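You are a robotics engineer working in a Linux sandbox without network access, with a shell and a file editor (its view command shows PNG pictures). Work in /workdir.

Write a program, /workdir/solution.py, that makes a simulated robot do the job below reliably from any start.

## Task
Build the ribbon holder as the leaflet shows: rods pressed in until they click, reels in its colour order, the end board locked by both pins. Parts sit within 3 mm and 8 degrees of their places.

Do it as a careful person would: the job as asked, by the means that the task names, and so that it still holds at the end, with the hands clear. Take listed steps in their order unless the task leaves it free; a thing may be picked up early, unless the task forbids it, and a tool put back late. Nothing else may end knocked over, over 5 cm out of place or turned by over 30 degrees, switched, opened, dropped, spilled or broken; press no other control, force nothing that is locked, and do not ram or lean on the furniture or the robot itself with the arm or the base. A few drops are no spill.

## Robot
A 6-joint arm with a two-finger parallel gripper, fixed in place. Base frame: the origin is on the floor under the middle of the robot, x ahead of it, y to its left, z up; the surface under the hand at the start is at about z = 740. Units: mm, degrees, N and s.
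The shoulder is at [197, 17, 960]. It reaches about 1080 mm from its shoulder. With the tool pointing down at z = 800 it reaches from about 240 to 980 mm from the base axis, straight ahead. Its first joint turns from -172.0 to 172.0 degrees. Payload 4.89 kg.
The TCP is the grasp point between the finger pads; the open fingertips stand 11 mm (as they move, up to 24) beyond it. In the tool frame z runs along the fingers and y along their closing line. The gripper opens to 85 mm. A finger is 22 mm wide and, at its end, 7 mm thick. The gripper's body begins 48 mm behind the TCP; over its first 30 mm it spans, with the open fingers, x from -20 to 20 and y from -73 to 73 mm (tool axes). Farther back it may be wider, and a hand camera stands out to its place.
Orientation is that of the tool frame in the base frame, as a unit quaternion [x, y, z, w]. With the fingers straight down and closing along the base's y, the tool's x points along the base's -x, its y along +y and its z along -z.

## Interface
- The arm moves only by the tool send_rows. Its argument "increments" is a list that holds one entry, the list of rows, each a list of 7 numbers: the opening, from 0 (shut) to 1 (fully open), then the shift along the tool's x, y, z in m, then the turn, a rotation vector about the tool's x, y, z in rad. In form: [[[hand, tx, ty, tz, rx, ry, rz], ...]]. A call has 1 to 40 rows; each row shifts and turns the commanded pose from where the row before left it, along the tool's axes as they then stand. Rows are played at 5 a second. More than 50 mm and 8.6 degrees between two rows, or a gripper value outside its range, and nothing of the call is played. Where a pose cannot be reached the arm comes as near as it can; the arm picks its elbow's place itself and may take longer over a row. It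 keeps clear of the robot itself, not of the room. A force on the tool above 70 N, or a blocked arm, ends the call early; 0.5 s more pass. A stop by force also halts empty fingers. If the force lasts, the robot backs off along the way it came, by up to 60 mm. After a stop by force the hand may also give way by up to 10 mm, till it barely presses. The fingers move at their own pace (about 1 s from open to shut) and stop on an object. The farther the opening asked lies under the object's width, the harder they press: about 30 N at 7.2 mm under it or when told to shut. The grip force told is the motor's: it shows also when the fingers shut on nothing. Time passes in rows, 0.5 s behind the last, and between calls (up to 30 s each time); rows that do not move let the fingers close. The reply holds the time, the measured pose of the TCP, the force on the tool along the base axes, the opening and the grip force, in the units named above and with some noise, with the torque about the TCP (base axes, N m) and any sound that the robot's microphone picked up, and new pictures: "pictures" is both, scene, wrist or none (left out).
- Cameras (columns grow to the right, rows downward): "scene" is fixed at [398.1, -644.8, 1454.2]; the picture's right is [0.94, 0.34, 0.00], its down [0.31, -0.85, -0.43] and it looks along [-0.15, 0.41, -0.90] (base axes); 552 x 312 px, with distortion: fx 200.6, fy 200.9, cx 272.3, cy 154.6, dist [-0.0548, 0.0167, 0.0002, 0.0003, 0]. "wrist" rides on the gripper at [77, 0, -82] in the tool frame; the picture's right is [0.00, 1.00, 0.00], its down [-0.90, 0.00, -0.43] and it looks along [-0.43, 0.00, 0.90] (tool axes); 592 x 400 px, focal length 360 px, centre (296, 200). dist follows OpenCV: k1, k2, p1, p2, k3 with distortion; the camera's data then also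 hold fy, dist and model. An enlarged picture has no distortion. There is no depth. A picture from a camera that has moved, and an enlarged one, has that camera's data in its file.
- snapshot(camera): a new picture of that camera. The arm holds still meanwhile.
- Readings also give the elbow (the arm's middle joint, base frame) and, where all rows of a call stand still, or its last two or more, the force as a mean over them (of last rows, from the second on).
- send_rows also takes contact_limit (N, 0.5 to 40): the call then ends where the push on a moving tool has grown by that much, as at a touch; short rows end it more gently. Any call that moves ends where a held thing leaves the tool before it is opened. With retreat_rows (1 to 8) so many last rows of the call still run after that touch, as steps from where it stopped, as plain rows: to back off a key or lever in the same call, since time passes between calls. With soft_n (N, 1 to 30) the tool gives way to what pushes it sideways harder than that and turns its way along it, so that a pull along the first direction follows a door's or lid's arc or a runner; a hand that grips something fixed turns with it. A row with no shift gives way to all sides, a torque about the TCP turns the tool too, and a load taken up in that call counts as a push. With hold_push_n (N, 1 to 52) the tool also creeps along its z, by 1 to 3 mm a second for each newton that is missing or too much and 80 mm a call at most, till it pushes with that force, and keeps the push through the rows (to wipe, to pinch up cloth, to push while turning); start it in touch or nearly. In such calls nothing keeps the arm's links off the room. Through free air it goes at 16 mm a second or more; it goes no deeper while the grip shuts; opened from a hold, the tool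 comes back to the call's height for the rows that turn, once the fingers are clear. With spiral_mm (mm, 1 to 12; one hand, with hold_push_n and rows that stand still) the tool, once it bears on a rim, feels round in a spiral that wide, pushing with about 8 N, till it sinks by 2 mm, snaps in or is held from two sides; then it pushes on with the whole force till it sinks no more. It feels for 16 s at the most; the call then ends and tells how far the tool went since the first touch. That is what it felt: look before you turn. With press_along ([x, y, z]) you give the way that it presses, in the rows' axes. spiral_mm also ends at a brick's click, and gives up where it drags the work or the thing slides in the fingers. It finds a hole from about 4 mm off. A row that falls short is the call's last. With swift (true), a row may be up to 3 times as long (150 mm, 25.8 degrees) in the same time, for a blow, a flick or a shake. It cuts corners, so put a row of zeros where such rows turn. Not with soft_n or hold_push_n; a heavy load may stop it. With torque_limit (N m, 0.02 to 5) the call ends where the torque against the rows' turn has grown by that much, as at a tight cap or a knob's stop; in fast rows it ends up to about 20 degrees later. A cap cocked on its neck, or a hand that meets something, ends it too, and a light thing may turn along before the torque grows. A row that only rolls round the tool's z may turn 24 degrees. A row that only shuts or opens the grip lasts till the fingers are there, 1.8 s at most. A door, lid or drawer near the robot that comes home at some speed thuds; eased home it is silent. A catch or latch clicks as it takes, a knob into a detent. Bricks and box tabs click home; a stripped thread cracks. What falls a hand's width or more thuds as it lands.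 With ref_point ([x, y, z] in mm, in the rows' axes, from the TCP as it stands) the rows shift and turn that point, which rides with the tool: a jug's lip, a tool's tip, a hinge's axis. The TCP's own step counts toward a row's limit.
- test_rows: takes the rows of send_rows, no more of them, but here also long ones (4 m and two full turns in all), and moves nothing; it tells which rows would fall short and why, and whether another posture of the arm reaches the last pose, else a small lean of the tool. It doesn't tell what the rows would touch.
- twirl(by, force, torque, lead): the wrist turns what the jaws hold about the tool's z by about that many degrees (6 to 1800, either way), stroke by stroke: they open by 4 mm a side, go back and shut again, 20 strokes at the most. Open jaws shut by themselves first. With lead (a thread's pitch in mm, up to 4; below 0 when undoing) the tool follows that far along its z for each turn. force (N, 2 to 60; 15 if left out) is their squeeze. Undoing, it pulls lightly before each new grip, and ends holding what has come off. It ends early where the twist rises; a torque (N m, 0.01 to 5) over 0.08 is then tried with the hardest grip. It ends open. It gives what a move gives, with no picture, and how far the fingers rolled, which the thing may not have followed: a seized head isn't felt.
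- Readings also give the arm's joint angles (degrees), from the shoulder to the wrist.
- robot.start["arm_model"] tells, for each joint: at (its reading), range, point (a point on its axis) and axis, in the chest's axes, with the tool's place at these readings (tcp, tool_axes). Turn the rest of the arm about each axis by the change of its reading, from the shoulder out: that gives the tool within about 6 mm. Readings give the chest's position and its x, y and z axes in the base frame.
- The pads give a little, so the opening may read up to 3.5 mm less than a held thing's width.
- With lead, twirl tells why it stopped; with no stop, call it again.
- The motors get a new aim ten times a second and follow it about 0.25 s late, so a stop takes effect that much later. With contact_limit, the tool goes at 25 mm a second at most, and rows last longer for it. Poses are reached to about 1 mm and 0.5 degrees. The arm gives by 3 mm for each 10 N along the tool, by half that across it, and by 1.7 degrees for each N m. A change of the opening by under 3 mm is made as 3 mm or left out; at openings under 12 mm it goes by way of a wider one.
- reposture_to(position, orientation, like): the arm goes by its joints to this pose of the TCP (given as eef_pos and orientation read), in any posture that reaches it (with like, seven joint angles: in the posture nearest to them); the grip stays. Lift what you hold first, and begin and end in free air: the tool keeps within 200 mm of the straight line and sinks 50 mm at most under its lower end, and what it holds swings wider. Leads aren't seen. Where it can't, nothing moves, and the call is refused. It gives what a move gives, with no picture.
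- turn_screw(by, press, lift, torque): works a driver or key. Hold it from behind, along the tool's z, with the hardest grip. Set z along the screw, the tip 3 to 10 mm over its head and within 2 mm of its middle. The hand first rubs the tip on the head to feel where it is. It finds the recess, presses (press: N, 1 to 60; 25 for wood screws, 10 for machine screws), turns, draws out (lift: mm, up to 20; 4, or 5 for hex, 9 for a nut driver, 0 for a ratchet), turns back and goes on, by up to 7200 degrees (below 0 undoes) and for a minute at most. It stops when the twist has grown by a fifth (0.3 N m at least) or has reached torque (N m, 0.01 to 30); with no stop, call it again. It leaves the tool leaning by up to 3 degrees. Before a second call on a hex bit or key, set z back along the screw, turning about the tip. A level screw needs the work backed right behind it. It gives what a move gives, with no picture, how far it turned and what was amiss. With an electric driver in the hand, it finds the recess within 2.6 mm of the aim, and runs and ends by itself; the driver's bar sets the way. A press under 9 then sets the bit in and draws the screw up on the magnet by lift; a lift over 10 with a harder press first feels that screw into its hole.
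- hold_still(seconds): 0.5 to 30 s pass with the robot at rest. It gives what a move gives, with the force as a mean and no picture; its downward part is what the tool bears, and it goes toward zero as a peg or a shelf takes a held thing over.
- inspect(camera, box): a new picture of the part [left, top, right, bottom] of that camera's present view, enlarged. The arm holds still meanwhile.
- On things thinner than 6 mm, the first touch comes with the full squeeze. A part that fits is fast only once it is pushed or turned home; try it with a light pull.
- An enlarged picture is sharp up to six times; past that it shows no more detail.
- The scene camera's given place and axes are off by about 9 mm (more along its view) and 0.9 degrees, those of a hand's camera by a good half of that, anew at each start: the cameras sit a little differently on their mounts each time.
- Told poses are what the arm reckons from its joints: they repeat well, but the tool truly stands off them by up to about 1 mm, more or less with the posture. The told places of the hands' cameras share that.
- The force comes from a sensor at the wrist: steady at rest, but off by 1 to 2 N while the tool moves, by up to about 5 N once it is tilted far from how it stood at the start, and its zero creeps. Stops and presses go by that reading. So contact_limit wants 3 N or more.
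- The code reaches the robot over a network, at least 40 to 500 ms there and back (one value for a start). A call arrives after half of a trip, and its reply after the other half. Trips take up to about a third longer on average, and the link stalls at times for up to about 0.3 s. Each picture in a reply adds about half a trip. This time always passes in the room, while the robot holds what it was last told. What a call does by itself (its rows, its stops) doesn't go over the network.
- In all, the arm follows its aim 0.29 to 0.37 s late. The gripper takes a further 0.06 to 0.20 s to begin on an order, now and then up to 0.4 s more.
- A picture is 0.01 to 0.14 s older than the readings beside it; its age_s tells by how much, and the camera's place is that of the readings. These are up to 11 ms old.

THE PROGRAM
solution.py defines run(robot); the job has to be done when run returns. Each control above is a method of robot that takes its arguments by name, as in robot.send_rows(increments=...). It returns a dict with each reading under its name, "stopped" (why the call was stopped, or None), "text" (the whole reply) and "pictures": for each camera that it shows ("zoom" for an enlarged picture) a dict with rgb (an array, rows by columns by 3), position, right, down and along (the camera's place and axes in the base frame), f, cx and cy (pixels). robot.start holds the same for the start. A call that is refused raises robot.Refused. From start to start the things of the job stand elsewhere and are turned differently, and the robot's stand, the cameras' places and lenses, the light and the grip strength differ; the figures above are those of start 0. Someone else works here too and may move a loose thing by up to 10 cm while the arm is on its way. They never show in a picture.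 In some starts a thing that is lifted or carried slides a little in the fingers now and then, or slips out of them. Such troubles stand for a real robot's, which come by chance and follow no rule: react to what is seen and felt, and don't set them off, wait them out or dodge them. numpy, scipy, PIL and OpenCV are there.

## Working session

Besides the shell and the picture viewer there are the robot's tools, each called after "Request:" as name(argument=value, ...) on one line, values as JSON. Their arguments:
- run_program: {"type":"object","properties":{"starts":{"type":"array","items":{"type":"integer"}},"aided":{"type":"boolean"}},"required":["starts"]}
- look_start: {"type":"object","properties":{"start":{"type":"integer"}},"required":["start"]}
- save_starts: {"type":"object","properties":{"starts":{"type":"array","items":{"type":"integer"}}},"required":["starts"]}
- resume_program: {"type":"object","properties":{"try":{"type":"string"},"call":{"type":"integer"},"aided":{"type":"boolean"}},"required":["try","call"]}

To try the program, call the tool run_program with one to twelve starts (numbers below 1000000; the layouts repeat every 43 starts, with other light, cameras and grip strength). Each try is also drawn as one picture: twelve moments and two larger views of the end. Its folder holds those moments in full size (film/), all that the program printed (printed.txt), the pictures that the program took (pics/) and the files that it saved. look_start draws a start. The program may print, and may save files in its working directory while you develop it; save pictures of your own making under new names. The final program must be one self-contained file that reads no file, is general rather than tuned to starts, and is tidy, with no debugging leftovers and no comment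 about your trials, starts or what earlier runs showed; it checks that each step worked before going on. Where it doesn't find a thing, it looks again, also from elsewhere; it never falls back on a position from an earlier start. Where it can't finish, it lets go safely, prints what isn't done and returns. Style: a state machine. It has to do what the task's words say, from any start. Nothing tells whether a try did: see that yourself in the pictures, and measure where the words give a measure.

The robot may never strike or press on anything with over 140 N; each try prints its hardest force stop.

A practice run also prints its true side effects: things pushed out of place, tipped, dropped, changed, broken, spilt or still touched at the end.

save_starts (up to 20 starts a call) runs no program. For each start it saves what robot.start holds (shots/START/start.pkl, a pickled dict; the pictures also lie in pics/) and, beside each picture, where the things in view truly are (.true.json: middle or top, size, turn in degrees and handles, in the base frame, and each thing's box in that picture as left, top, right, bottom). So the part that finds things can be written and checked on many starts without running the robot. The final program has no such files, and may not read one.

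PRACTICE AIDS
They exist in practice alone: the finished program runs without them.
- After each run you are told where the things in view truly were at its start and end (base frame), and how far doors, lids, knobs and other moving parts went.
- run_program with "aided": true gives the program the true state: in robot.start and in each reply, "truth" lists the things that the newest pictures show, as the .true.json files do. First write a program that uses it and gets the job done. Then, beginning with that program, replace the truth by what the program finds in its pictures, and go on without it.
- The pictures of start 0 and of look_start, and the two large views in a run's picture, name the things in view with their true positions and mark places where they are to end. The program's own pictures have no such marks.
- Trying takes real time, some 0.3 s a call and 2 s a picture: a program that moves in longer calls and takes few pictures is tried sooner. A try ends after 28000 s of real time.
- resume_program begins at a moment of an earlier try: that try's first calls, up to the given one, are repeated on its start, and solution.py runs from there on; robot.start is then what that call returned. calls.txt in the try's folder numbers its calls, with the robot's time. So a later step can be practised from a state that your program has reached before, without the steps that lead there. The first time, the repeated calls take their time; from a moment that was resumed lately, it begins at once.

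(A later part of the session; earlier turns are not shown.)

```bash
cd /workdir && wc -l src/*.py && cat build.sh mkdrop.sh && cat src/a_geom.py src/b_parts.py
```

```text
  158 src/a_geom.py
  186 src/b_parts.py
  174 src/c_arm.py
  263 src/d_sight.py
  347 src/e_find.py
  153 src/f_room.py
   98 src/g_holds.py
  470 src/h_job.py
 1849 total
#!/bin/bash
# usage: build.sh [extra files]  -> solution.py
cd /workdir; cat src/[a-y]_*.py "$@" > solution.py; python3 -m py_compile solution.py
#!/bin/bash
# usage: mkdrop.sh "('rod','pin')" "{'rod':1}" quick
sed -e "s/ONLY_, DROPS_/$1, $2/; s/QUICK_/$3/" tmp/drop.py > tmp/drop_now.py
./build.sh tmp/tail.py tmp/drop_now.py
import cv2
import numpy as np
from scipy.spatial.transform import Rotation

UP = np.array([0.0, 0.0, 1.0])
TABLE_Z = 740.0


# ---------------------------------------------------------------- geometry

def unit(v):
    v = np.asarray(v, float)
    return v / np.maximum(np.linalg.norm(v, axis=-1, keepdims=True), 1e-12)


def turn(rotvec):
    return Rotation.from_rotvec(rotvec).as_matrix()


def rotvec_of(R):
    return Rotation.from_matrix(R).as_rotvec()


def rot_x(deg):
    c, s = np.cos(np.radians(deg)), np.sin(np.radians(deg))
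    return np.array([[1, 0, 0], [0, c, -s], [0, s, c]])


def rot_y(deg):
    c, s = np.cos(np.radians(deg)), np.sin(np.radians(deg))
    return np.array([[c, 0, s], [0, 1, 0], [-s, 0, c]])


def rot_z(deg):
    c, s = np.cos(np.radians(deg)), np.sin(np.radians(deg))
    return np.array([[c, -s, 0], [s, c, 0], [0, 0, 1]])


def wrap(deg):
    return (deg + 180.0) % 360.0 - 180.0


def heading(v):
    return np.degrees(np.arctan2(v[1], v[0]))


def angle_between(a, b):
    return np.degrees(np.arccos(np.clip(unit(a) @ unit(b), -1, 1)))


def squared(axis, toward):
    """Axes with x along axis and z as near to toward as can be."""
    y = unit(np.cross(toward, axis))
    return np.c_[axis, y, np.cross(axis, y)]


def grid(*axes):
    return np.stack(np.meshgrid(*axes, indexing="ij"), -1).reshape(-1, len(axes)).astype(float)


class Pose:
    """A rigid frame: origin p and axes R (as columns)."""

    def __init__(self, p=(0, 0, 0), R=None):
        self.p = np.array(p, float)
        self.R = np.eye(3) if R is None else np.array(R, float)

    def __mul__(self, other):
        return Pose(self.p + self.R @ other.p, self.R @ other.R)

    def inv(self):
        return Pose(-self.R.T @ self.p, self.R.T)

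    def at(self, points):
        return np.asarray(points, float) @ self.R.T + self.p

    def local(self, points):
        return (np.asarray(points, float) - self.p) @ self.R

    def shifted(self, shift):
        return Pose(self.p + shift, self.R)

    def toward(self, other, share):
        return Pose(self.p + share * (other.p - self.p), self.R @ turn(share * rotvec_of(self.R.T @ other.R)))

    def gap(self, other):
        """Distance and angle to another pose."""
        return np.linalg.norm(other.p - self.p), np.degrees(np.linalg.norm(rotvec_of(self.R.T @ other.R)))


class Box:
    def __init__(self, low, high):
        self.middle, self.half = np.add(high, low) / 2.0, np.subtract(high, low) / 2.0

    def distance(self, points):
        q = np.abs(points - self.middle) - self.half
        return np.linalg.norm(np.maximum(q, 0), axis=-1) + np.minimum(q.max(-1), 0)

    def corners(self):
        return self.middle + self.half * grid((-1, 1), (-1, 1), (-1, 1))


class Drum:
    """A cylinder round the x axis."""

    def __init__(self, start, end, radius):
        self.middle, self.half, self.radius = (start + end) / 2.0, (end - start) / 2.0, radius

    def distance(self, points):
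        a = np.abs(points[..., 0] - self.middle) - self.half
        b = np.hypot(points[..., 1], points[..., 2]) - self.radius
        return np.hypot(np.maximum(a, 0), np.maximum(b, 0)) + np.minimum(np.maximum(a, b), 0)

    def corners(self):
        side, t = grid((-1, 1), np.arange(16) * np.pi / 8).T
        return np.c_[self.middle + side * self.half, self.radius * np.cos(t), self.radius * np.sin(t)]


class Wedge:
    """A convex outline in y and z, drawn out along x to either side."""

    def __init__(self, outline, half):
        self.outline, self.half = np.array(outline, float), half
        self.normals = unit((np.roll(self.outline, -1, 0) - self.outline)[:, ::-1] * (1, -1))

    def distance(self, points):
        a = np.abs(points[..., 0]) - self.half
        b = (points[..., 1:] @ self.normals.T - (self.outline * self.normals).sum(1)).max(-1)
        return np.hypot(np.maximum(a, 0), np.maximum(b, 0)) + np.minimum(np.maximum(a, b), 0)

    def corners(self):
        return np.array([(x, y, z) for x in (-self.half, self.half) for y, z in self.outline])


class Body:
    """Solids placed in the room."""

    def __init__(self, solids, pose):
        self.solids, self.pose = solids, pose
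        corners = pose.at(np.concatenate([solid.corners() for solid in solids]))
        self.low, self.high = corners.min(0) - 1, corners.max(0) + 1

    def distance(self, points):
        points = self.pose.local(points)
        return np.min([solid.distance(points) for solid in self.solids], axis=0)


def distance_to(bodies, points, limit=30.0):
    """The distance of each point to the nearest body, told up to the limit."""
    flat = points.reshape(-1, 3)
    nearest = np.full(len(flat), limit)
    if len(flat):
        low, high = flat.min(0) - limit, flat.max(0) + limit
        for body in bodies:
            if np.all(body.low < high) and np.all(body.high > low):
                near = np.all((flat > body.low - limit) & (flat < body.high + limit), 1)
                nearest[near] = np.minimum(nearest[near], body.distance(flat[near]))
    return nearest.reshape(points.shape[:-1])


# ---------------------------------------------------------------- the parts
# Holder frame: the origin is on the table under the middle of the upright's inner face,
# x runs along the rods to their free ends and z points up. Round parts lie along their x.

PLATE_TOP, PLATE_END, HALF_WIDTH, UPRIGHT_TOP = 14.0, 156.0, 78.0, 86.0
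ROD_Y, ROD_Z, ROD_END = 38.0, 52.0, 124.0
PIN_X, PIN_Y = 127.0, 62.0
BOARD_X = 111.0
BOARD_OUTLINE = np.array([(-78, -36), (78, -36), (78, 16), (72, 30), (58, 36), (-58, 36), (-72, 30), (-78, 16)], float)

# The leaflet's steps 3 to 9: colour, width, side of the holder, middle along the rod.
REELS = (("purple", 34, 1, 17.8), ("orange", 34, 1, 52.4), ("pink", 34, 1, 87.0),
         ("red", 25, -1, 13.5), ("yellow", 25, -1, 39.4), ("green", 25, -1, 65.4), ("blue", 25, -1, 91.4))

SMOOTH, CREASE, RIM = 0, 1, 2


def lathe(profile, creases=(), sides=48):
    """Edges of a turned part, as rows (start, end, normal on either side, outward, kind)."""
    t = np.linspace(0, 2 * np.pi, sides + 1)
    ring = np.c_[0 * t, np.cos(t), np.sin(t)]
    radial, axis = unit(ring[:-1] + ring[1:]), np.array([1.0, 0, 0])
    normals = [unit((r0 - r1) * axis + (x1 - x0) * radial) for (x0, r0), (x1, r1) in zip(profile, profile[1:])]
    edges = []
    for k, (x, r) in enumerate(profile[:-1]):
        here, there = x * axis + r * ring, profile[k + 1][0] * axis + profile[k + 1][1] * ring
        for i in range(sides):
            n = normals[k][i]
            edges.append((here[i], there[i], normals[k][i - 1], n, n, SMOOTH))
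            if k > 0:
                m = normals[k - 1][i]
                edges.append((here[i], here[i + 1], m, n, m + n, CREASE if k in creases else SMOOTH))
    return edges


def prism(outline, start, end, skip=lambda a, b: False):
    """Edges of a board whose outline in y and z is drawn out along x."""
    axis, edges = np.array([1.0, 0, 0]), []
    corners = np.c_[np.zeros(len(outline)), outline]
    sides = np.roll(corners, -1, 0) - corners
    normals = unit(np.cross(sides, axis))
    for i, corner in enumerate(corners):
        n, m = normals[i], normals[i - 1]
        edges.append((corner + start * axis, corner + end * axis, m, n, m + n, CREASE))
        for x, face in ((start, -axis), (end, axis)):
            edges.append((corner + x * axis, corner + sides[i] + x * axis, face, n, face + n, CREASE))
    return [edge for edge in edges if not skip(edge[0], edge[1])]


def rim(centre, normal, radius, kind=RIM, sides=24):
    """Edges round a hole in a flat face."""
    normal = np.array(normal, float)
    a = np.array([0.0, 1, 0])
    t = np.linspace(0, 2 * np.pi, sides + 1)[:, None]
    ring = radius * (np.cos(t) * a + np.sin(t) * np.cross(normal, a))
    return [(centre + p, centre + q, normal, normal, -p, kind) for p, q in zip(ring, ring[1:])]


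def skin(start, end, radius, woven):
    """Spots over a cylinder's faces and wall: points, normals, areas and whether each is ribbon."""
    spots, axis = [], np.array([1.0, 0, 0])
    for t in np.arange(16) * np.pi / 8:
        out = np.array([0, np.cos(t), np.sin(t)])
        for x, side in ((start, -1), (end, 1)):
            spots += [(x * axis + share * radius * out, side * axis, radius / 4, 0) for share in (0.5, 0.85)]
        spots += [(x * axis + 0.95 * radius * out, out, (end - start) / 4, woven) for x in np.linspace(start + 3, end - 3, 4)]
    return [np.array(column) for column in zip(*spots)]


class Shape:
    """What a thing looks like (edges and colour) and the room that it takes (solids)."""

    def __init__(self, kind, colour, edges, solids, skin=None, edge_colour=None):
        self.kind, self.colour, self.solids, self.skin = kind, colour, solids, skin
        self.edge_colour = edge_colour or colour
        self.start, self.end, self.left, self.right, self.outward, self.style = (
            np.array(column, float) for column in zip(*edges))
        self.corners = np.unique(np.round(np.r_[self.start, self.end], 2), axis=0)
        self.extremes = np.concatenate([solid.corners() for solid in solids])
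        self.radius = self.corners[:, 1].max()

    def at(self, pose):
        return Body(self.solids, pose)

    def bottom(self, pose):
        return pose.at(self.extremes)[:, 2].min()


def holder_shape():
    plate = np.array([(-78, 0), (78, 0), (78, PLATE_TOP), (-78, PLATE_TOP)], float)
    edges = prism(plate, 0, PLATE_END, lambda a, b: a[0] == b[0] == 0)
    edges += prism(BOARD_OUTLINE + (0, 50), -18, 0, lambda a, b: a[2] == b[2] == PLATE_TOP)
    for side in (-1, 1):
        edges += rim((PIN_X, side * PIN_Y, PLATE_TOP), UP, 6.05) + rim((0, side * ROD_Y, ROD_Z), (1, 0, 0), 6.7)
    solids = [Box((-18, -78, 0), (PLATE_END, 78, PLATE_TOP)), Box((-18, -78, 0), (0, 78, 66)),
              Box((-18, -70, 0), (0, 70, 80)), Box((-18, -58, 0), (0, 58, UPRIGHT_TOP)),
              Box((42, -101, 0), (66, 101, 4))]
    return Shape("holder", "white", edges, solids)


def board_shape():
    edges = prism(BOARD_OUTLINE, -6, 6)
    for x, y in grid((-6, 6), (-ROD_Y, ROD_Y)):
        edges += rim((x, y, 2), (np.sign(x), 0, 0), 9.0)
    return Shape("board", "white", edges, [Wedge(BOARD_OUTLINE, 6)])


def reel_shape(colour, width):
    h = width / 2.0
    inner = h - 1.2
    edges = lathe([(-h, 0), (-h, 27), (-inner, 27), (-inner, 26.9)], (1,)) + lathe([(-inner, 25.5), (inner, 25.5)])
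    edges += lathe([(inner, 26.9), (inner, 27), (h, 27), (h, 0)], (2,))
    for side in (-1, 1):
        edges += rim((side * h, 0, 0), (side, 0, 0), 9.0, CREASE)
    solids = [Drum(-h, h, 25.5), Drum(-h, -inner, 27), Drum(inner, h, 27)]
    return Shape("reel", colour, edges, solids, skin(-h, h, 27, 1))


def leaflet_shape():
    """A folded card: y points to its back, the printed side leans from its foot to the ridge."""
    outline = np.array([(-96, 0), (96, 0), RIDGE], float)
    return Shape("leaflet", "white", prism(outline, -210, 210), [Wedge(outline, 210)])


RIDGE = (30.0, 265.0)
LEAFLET = leaflet_shape()
HOLDER = holder_shape()
BOARD = board_shape()
ROD = Shape("rod", "pale wood",
            lathe([(-68.5, 0), (-68.5, 3.3), (-67.3, 4.5), (-55.5, 4.5), (-55.5, 6), (65, 6), (68.5, 4), (68.5, 0)]),
            [Drum(-67.5, -55.5, 4.5), Drum(-55.5, 65, 6), Drum(65, 68.5, 4)])
PIN = Shape("pin", "red",
            lathe([(-10.5, 0), (-10.5, 7.95), (10, 7.95), (11.3, 8.95), (17.2, 8.95), (21.5, 5), (21.5, 0)]),
            [Drum(-21.5, -10.5, 4), Drum(-10.5, 11.3, 7.95), Drum(11.3, 17.2, 8.95), Drum(17.2, 21.5, 5)],
            skin(-10.5, 18, 8, 0), "glossy red")


# ---------------------------------------------------------------- the hand

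CAMERA = Pose((77, 0, -82), np.array([[0, 1, 0], [-0.9027, 0, -0.4302], [-0.4302, 0, 0.9027]]).T)
FULL_OPENING = 85.0


def fingertip(opening):
    """How far the fingertips stand beyond the TCP."""
    return np.sqrt(57.5 ** 2 - (opening / 2 - 5.65) ** 2) - 33.0


def finger_pieces(opening):
    """The convex pieces of both fingers, each as two rectangles (half x, y from, y to, z) to loft between."""
    y, z = opening / 2.0, fingertip(opening)
    knuckle_y, knuckle_z = np.interp(opening, (12, 54, 85), (58, 64, 66)), np.interp(opening, (12, 54, 85), (-72, -82, -93))
    link_y, link_z = y + 7 + (6.2 - y) * 0.35, z - 44.5 + (-38.5 - z) * 0.35
    pieces = [((11, y, y + 7.5, z), (11, y, y + 7.5, z - 38)),
              ((7.5, y + 7, y + 13.5, z - 6), (12, y + 1, y + 26, z - 38)),
              ((13.5, y + 1, y + 27, z - 38), (13.5, y + 1, y + 31, z - 52)),
              ((13.5, y + 1, y + 14, z - 40), (17.5, link_y - 8, link_y + 8, link_z)),
              ((17.5, link_y - 8, link_y + 8, link_z), (19.5, 6, 21, -88)),
              ((13.5, y + 17, y + 32, z - 50), (14, knuckle_y - 8, knuckle_y + 7, knuckle_z - 5))]
    return pieces + [tuple((h, -b, -a, z) for h, a, b, z in piece) for piece in pieces]


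def loft(piece, counts):
    """Points through a lofted piece."""
    s, t, u = grid(*(np.linspace(0, 1, n) for n in counts)).T
    half, low, high, z = np.outer(piece[0], 1 - u) + np.outer(piece[1], u)
    return np.c_[half * (2 * s - 1), low + (high - low) * t, z]


def hand_points(opening):
    """Points over the fingers, palm, camera and wrist, in the tool frame."""
    points = [loft(piece, (4, 2, 9) if k % 6 < 2 else (4, 2, 5)) for k, piece in enumerate(finger_pieces(opening))]
    points.append(loft(((15, -20, 20, -49), (19, -44, 44, -90)), (3, 6, 4)))
    points.append(grid((-59, -47, -35), (-18, 0, 18), (-86, -108, -130)))
    points.append(grid((-15, 0, 15), (-16, 0, 16), (0, -14, -28)) @ rot_y(-25.5).T + (77, 0, -84))
    t = np.radians(np.arange(0, 360, 20))
    for radius, z in ((38, -100), (39, -125), (46, -150), (48, -180), (62, -205), (62, -245), (62, -295)):
        points.append(np.c_[radius * np.cos(t), radius * np.sin(t), z + 0 * t])
    return np.concatenate(points)


def hand_down(yaw, pitch=0.0):
    """Tool axes with the fingers down and the camera facing the heading yaw; a pitch lowers the camera."""
    return rot_z(yaw) @ np.diag([-1.0, 1, -1]) @ rot_y(-pitch)
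```

```bash
cd /workdir && cat src/c_arm.py src/f_room.py
```

```text
# ---------------------------------------------------------------- the arm

class Kinematics:
    """Tells from the arm's model whether, and with which joint angles, a pose is reached."""

    JOINTS = [0, 1, 3, 4, 5, 6]
    SPARE = np.array([[4, 4, 14, 6, 8, 4], [4, 4, 5, 6, 8, 4]])

    def __init__(self, start):
        model = start["arm_model"]
        chest = Pose(start["chest position"], np.array(start["chest axes"], float).T)
        self.at = np.array(model["at"], float)[self.JOINTS]
        self.points = chest.at(np.array(model["point"], float)[self.JOINTS])
        self.axes = unit(np.array(model["axis"], float)[self.JOINTS] @ chest.R.T)
        self.tool = chest * Pose(model["tcp"], np.array(model["tool_axes"], float).T)
        low, high = np.array(model["range"], float)[self.JOINTS].T
        self.low, self.high = low + self.SPARE[0], high - self.SPARE[1]
        self.centre = self.points[0] * (1, 1, 0)

    def forward(self, angles):
        R, p, points, axes = np.eye(3), np.zeros(3), [], []
        for point, axis, step in zip(self.points, self.axes, turn(self.axes * np.radians(angles - self.at)[:, None])):
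            points.append(R @ point + p)
            axes.append(R @ axis)
            R, p = R @ step, p + R @ (point - step @ point)
        return Pose(p, R) * self.tool, np.array(points), np.array(axes)

    def solve(self, goal):
        """Joint angles for a tool pose, in the arm's usual posture, or None where it is out of reach."""
        swing = wrap(heading(goal.p - self.centre) - heading(self.tool.p - self.centre))
        roll = heading(goal.R[:, 1]) - heading(self.tool.R[:, 1])
        angles = self.at + (swing, 0, 0, 0, 0, swing - roll)
        for _ in range(20):
            pose, points, axes = self.forward(angles)
            error = np.r_[goal.p - pose.p, 300 * rotvec_of(goal.R @ pose.R.T)]
            if np.linalg.norm(error) < 1.0:
                angles[[0, 5]] = wrap(angles[[0, 5]])
                return angles if np.all((angles >= self.low) & (angles <= self.high)) else None
            J = np.c_[np.cross(axes, pose.p - points), 300 * axes].T
            step = np.degrees(np.linalg.solve(J.T @ J + 25 * np.eye(6), J.T @ error))
            angles += step * min(1.0, 20.0 / np.abs(step).max())
        return None

    def links(self, angles):
        """Points along the middle of the forearm and the wrist."""
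        elbow, first, second, third = self.forward(angles)[1][2:]
        return np.r_[np.linspace(elbow, first, 8), np.linspace(first, second, 4), np.linspace(second, third, 3)]


class Bumped(Exception):
    """A move through free air ended early."""


class Slipped(Exception):
    """The held part has left the fingers."""


class Arm:
    """Turns poses into rows and keeps track of the commanded pose."""

    def __init__(self, robot):
        self.robot = robot
        self.kinematics = Kinematics(robot.start)
        self.read(robot.start)
        self.aim, self.agreed = self.pose, 1
        self.opening = min(self.width, FULL_OPENING)
        self.held_width = None

    def read(self, reply):
        self.reply = reply
        self.pose = Pose(reply["eef_pos"], Rotation.from_quat(reply["orientation"]).as_matrix())
        self.width = float(reply["gripper_width"])
        self.force = np.array(reply["ft_force"], float)
        self.stopped = reply.get("stopped")
        self.heard = " ".join(line for line in reply["text"].splitlines() if line.startswith("heard"))

    def steps(self, start, goal, pace):
        distance, angle = start.gap(goal)
        count = int(np.ceil(max(distance / pace, angle / 7.5, 1e-6)))
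        return [start.toward(goal, (k + 1) / count) for k in range(count)]

    def rows(self, poses):
        rows = [np.r_[self.opening / FULL_OPENING, here.local(there.p) / 1000, rotvec_of(here.R.T @ there.R)]
                for here, there in zip([self.aim] + poses, poses)]
        return [np.round(rows, 7).tolist()]

    def allows(self, poses):
        """Asks the robot whether it can follow the poses without meeting itself."""
        poses = [pose for before, pose in zip([None] + poses, poses) if pose is not before]
        poses = [poses[k] for k in np.unique(np.linspace(len(poses) - 1, 0, 40).round().astype(int))]
        try:
            return not self.robot.test_rows(increments=self.rows(poses)).get("would fall short")
        except self.robot.Refused:
            return False

    def play(self, poses, rest=0, pictures="none", **options):
        """Sends one row for each pose. Returns False where the robot stopped early."""
        poses = list(poses) + [poses[-1]] * rest
        for first in range(0, len(poses), 40):
            batch, last = poses[first:first + 40], first + 40 >= len(poses)
            self.read(self.robot.send_rows(increments=self.rows(batch), pictures=pictures if last else "none", **options))
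            short = self.stopped or "out of reach" in self.reply["text"]
            self.aim, self.agreed = (self.pose, 1) if short else (batch[-1], self.agreed)
            if self.held_width is not None and self.width < self.held_width - 5.5:
                self.held_width = None
                raise Slipped()
            if short:
                return False
        return True

    def glide(self, poses, rest=0, pictures="none"):
        """Goes through free air."""
        if not self.play(poses, rest, pictures):
            raise Bumped()
        self.agreed += 1
        distance, angle = self.aim.gap(self.pose)
        self.aim = self.aim.toward(self.pose, 1.0 if distance > 3 or angle > 2 else max(1.0 / self.agreed, 0.2))

    def move(self, *waypoints, pace=20.0, rest=0, pictures="none"):
        """Goes through free air along straight lines, pausing at the corners."""
        poses, here = [], self.aim
        for goal in waypoints:
            poses += [here] * (2 if poses else 0) + self.steps(here, goal, pace)
            here = goal
        self.glide(poses, rest, pictures)

    def trim(self, goal):
        """Goes to goal and makes up for what the arm then stands off it."""
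        self.move(goal, rest=1)
        for _ in range(2):
            distance, angle = self.pose.gap(goal)
            if distance > 0.4 or angle > 0.35:
                self.aim, self.agreed = self.pose, 1
                self.move(goal, rest=1)

    def swing(self, start, goal, pace):
        """Poses from start to goal that pass round the base and turn the hand the way its joint allows."""
        centre = self.kinematics.centre
        a, b = start.p - centre, goal.p - centre
        sweep = wrap(heading(b) - heading(a))
        yaw = wrap(heading(goal.R[:, 1]) - heading(start.R[:, 1]))
        first, last = self.kinematics.solve(start), self.kinematics.solve(goal)
        if first is not None and last is not None:
            allowed = (last[0] - first[0]) - (last[5] - first[5])
            yaw = allowed + wrap(yaw - allowed)
        level = Pose(goal.p, rot_z(-yaw) @ goal.R)
        distance, tilt = start.gap(level)
        round_base = np.hypot(*(a + b)[:2]) / 2 < 380 and abs(sweep) > 30
        if round_base:
            distance += np.radians(abs(sweep)) * np.hypot(*b[:2]) / 2
        count = int(np.ceil(max(distance / pace, np.hypot(tilt, yaw) / 7.5, 1e-6)))
        poses = []
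        for share in np.arange(1, count + 1) / count:
            pose = start.toward(level, share)
            if round_base:
                pose.p = centre + rot_z(sweep * share) @ (a + share * (rot_z(-sweep) @ b - a))
            poses.append(Pose(pose.p, rot_z(yaw * share) @ pose.R))
        return poses

    def feel(self, goal, limit, pace=5.0, pictures="none", **options):
        """Goes slowly straight to goal. Returns False where it met something first."""
        start = self.aim
        if self.play(self.steps(start, goal, pace), 1, pictures, contact_limit=limit, **options):
            return True
        if "on the row's line" in (self.stopped or ""):
            way = goal.p - start.p
            self.aim = start.toward(goal, (self.pose.p - start.p) @ way / max(way @ way, 1e-6))
        return False

    def grip(self, opening, pictures="none"):
        self.opening, self.held_width = float(np.clip(opening, 0, FULL_OPENING)), None
        self.play([self.aim], 1, pictures)


# ---------------------------------------------------------------- what is where

# The rest's frame: x points to the slot in which the board stands; the rods lie in grooves, their pegs the other way.
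REST_SOLIDS = [Box((-100, -88, 0), (100, 88, 15)), Box((0, -70, 0), (13, 16, 31)), Box((-69, -70, 0), (-56, 16, 31)),
               Box((56, -68, 0), (88, -42, 28)), Box((56, 42, 0), (88, 68, 28))]
REST_SLOT = Pose((72, 0, 0))
REST_GROOVES = [Pose((-26.5, y, 31), rot_z(-1.5)) for y in (-2, -54)]

# kind: how high over the table its lowest point may be: on the table, in its seat, on a plate
LEVELS = {"rod": (0, 25, 14.5), "reel": (0, 9, 14.5), "board": (0, 15, 14), "pin": (0, 5, 14.5)}
# kind: the share of its outline that a picture has to bear out
PROOF = {"rod": 0.66, "reel": 0.45, "board": 0.45, "pin": 0.45}


def alike(shape, a, b):
    """Whether two poses of a part are much the same."""
    axes = np.abs(np.diag(a.R.T @ b.R)) if shape is not PIN else np.diag(a.R.T @ b.R)
    return np.linalg.norm(a.p - b.p) < 5 and axes[0] > 0.985 and (shape is not BOARD or a.R[:, 2] @ b.R[:, 2] > 0.985)


class Thing:
    """A part that has been seen, with the shots that show it where it now is."""

    def __init__(self, shape, pose, shots=(), trust=0.0):
        self.shape, self.pose, self.shots, self.trust = shape, pose, list(shots), trust

    @property
    def body(self):
        return self.shape.at(self.pose)


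class Room:
    """The holder, the leaflet, the rest and the parts, as last seen."""

    def __init__(self, holder):
        self.holder, self.leaflet, self.rest = holder, None, None
        self.loose, self.mounted, self.cradle = [], [], []

    def bodies(self, without=None):
        bodies = [HOLDER.at(self.holder)] + [thing.body for thing in self.loose + self.mounted if thing is not without]
        bodies += [LEAFLET.at(self.leaflet)] if self.leaflet else []
        return bodies + ([Body(REST_SOLIDS, self.rest)] if self.rest else [])

    def note_rest(self, board, shots):
        """The rest is known from the board in its slot; adds the rods that the shots show in its grooves."""
        if board.R[2, 2] < 0.95 or BOARD.bottom(board) < TABLE_Z + 8:
            return
        R = rot_z(heading(board.R[:, 0]) + (0 if board.R[:, 0] @ self.holder.R[:, 0] > 0 else 180))
        self.rest = Pose((*board.p[:2], TABLE_Z), R) * REST_SLOT.inv()
        for groove in REST_GROOVES:
            others = self.bodies()
            pose = settle(shots, ROD, self.rest * groove, others, (8, 6, 4, 3, 2), 1.0)
            showing = [shot for shot in shots if np.prod(borne_out(shot, ROD, pose, others)) > 0.55]
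            if showing:
                self.loose.append(Thing(ROD, pose, showing, trust=2.0))

    def sightings(self, shot, shots, shape, fallen):
        """Where one of the shots may show a part of that shape that is not yet accounted for, as (support, pose)."""
        known = [(thing.shape, thing.pose) for thing in self.loose + self.mounted
                 if thing.shape.colour == shape.colour or shape is ROD]
        printed = silhouettes(shot, [(LEAFLET, self.leaflet)] if self.leaflet else [], 2)
        hidden = silhouettes(shot, known, 3) | printed
        if shape is ROD:
            return find_rods(shot, shots, hidden)
        if shape is not BOARD:
            return find_round(shot, shape, self.bodies(), hidden, fallen)
        found = find_board(shot, self.bodies(), hidden | silhouettes(shot, [(HOLDER, self.holder)], 3))
        return found + (find_fallen_board(shot, self.bodies(), hidden) if fallen else [])

    def has_room(self, shape, pose):
        """Whether a part can lie there. The slats of the reels' cradle look like rods, so it is ruled out for them."""
        if shape is ROD and any(ROD.at(pose).distance(point) < 50 for point in self.cradle):
            return False
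        taken = [HOLDER.at(self.holder)] + [thing.body for thing in self.loose + self.mounted]
        core = pose.at(np.outer(np.linspace(-0.8, 0.8, 11), (shape.corners[:, 0].max(), 0, 0)))
        in_rest = self.rest and np.mean(Body(REST_SOLIDS, self.rest).distance(core) < 3) > 0.45 and shape is ROD
        return -5 < shape.bottom(pose) - TABLE_Z < 90 and distance_to(taken, core).min() > 0 and not in_rest

    def discover(self, shape, shots, fallen=False):
        """Adds the part of that shape that the shots bear out best, if there is one, to the loose ones."""
        others, best, best_score = self.bodies(), None, 0.05 if shape is ROD else 0.15
        candidates = [found for shot in shots for found in self.sightings(shot, shots, shape, fallen)]
        tried = []
        for share, start in sorted(candidates, key=lambda found: -found[0]):
            if share < 0.45 - 0.1 * fallen or len(tried) > 16 or any(alike(shape, start, other) for other in tried):
                continue
            showing = [shot for shot in shots if borne_out(shot, shape, start, others)[1] > 0] or shots
            free = fit_freely(showing, shape, start, others, (10, 8, 6, 4, 3, 2)) if fallen else start
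            poses = [settle(showing, shape, free, others, (8, 6, 4, 3, 2))] + [free] * askew(shape, free)
            tried += [start, free]
            for pose in poses:
                verdicts = [borne_out(shot, shape, pose, others) for shot in showing]
                score = sum((share - PROOF[shape.kind] - 0.04 * (pose is free)) * weight for share, weight in verdicts)
                score -= 0.1 * len(verdicts) * (shape is PIN and pose.R[2, 0] < 0.7 and not fallen)
                if score > best_score and self.has_room(shape, pose):
                    best_score = score
                    best = Thing(shape, pose, [shot for shot, (share, _) in zip(showing, verdicts) if share > 0.45])
        if best is not None:
            self.loose.insert(0 if fallen else len(self.loose), best)
        return best

    def grounded(self, shape, pose, shot):
        """The pose moved along the shot's line of sight to the height of what the part rests on, if one is near."""
        levels = np.array(LEVELS[shape.kind], float)
        if shape is PIN and self.rest:
            on_rest = REST_SOLIDS[0].distance(self.rest.local(pose.p) * (1, 1, 0)) <= 0
            levels = np.delete(levels, 0 if on_rest else 1)
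        rises = TABLE_Z + levels - shape.bottom(levelled(shape, pose))
        rise = rises[np.abs(rises).argmin()]
        return Pose(shot.on_level(shot.project(pose.p), pose.p[2] + rise), pose.R) if abs(rise) < 5.5 else pose

    def confirm(self, thing, shot):
        """Refines a part's pose with a new shot. Returns False where the shot shows that it is not there."""
        shape, others = thing.shape, self.bodies(thing)
        if borne_out(shot, shape, thing.pose, others)[1] == 0:
            return True
        shots = sorted(thing.shots, key=lambda old: np.linalg.norm(old.camera.p - thing.pose.p))[:3] + [shot]
        joint = settle(shots, shape, thing.pose, others, (10, 6, 4, 3, 2))
        pose = self.grounded(shape, joint, shot)
        plain = borne_out(shot, shape, pose, others)[1] == 1
        pose = settle([shot] if plain else shots[-2:], shape, pose, others, (5, 3, 2), 0.2)
        if shape is ROD:
            pose = align_rod(shots, pose, thing.trust)
        share = max(borne_out(shot, shape, fit, others)[0] for fit in (joint, pose))
        if share < PROOF[shape.kind] - 0.06 * thing.trust * (shape is ROD):
            return False
        thing.pose, thing.shots = pose, [old for old in shots if borne_out(old, shape, pose, others)[0] > 0.4]
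        return True

    def refresh(self, thing, shot):
        """The part as a new shot shows it, found anew if it has moved; None if it is gone."""
        if self.confirm(thing, shot):
            return thing
        self.loose.remove(thing)
        return self.discover(thing.shape, [shot])

    def stands_proud(self, step, shot):
        """How far the shot shows a part short of its place along its way in, or None where it is not on that way."""
        shape, others, out = step.shape, self.bodies(), -self.holder.R @ step.inward
        place = (self.holder * step.place).shifted(-1.0 * UP * (shape.kind == "reel"))
        length = ROD_END - step.place.p[0] + 8 if shape.kind == "reel" else 14
        shifts = np.arange(-3, length, 0.5)
        scores = edge_contrast(shot, shape, place, np.outer(shifts, out), others) - 0.001 * np.abs(shifts)
        guess = Guess(place.shifted(shifts[scores.argmax()] * out), 0.5 + 1.5 * np.abs(step.inward), (0.5, 0.5, 0.5), self.holder.R)
        pose = fit_edges([shot], shape, guess, (4, 3, 2), others)
        return float((pose.p - place.p) @ out) if np.prod(borne_out(shot, shape, pose, others)) > 0.45 else None


def clearance(bodies, points):
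    """The least distance from the points to the bodies and the table."""
    return min(distance_to(bodies, points).min(), points[..., 2].min() - TABLE_Z)
```

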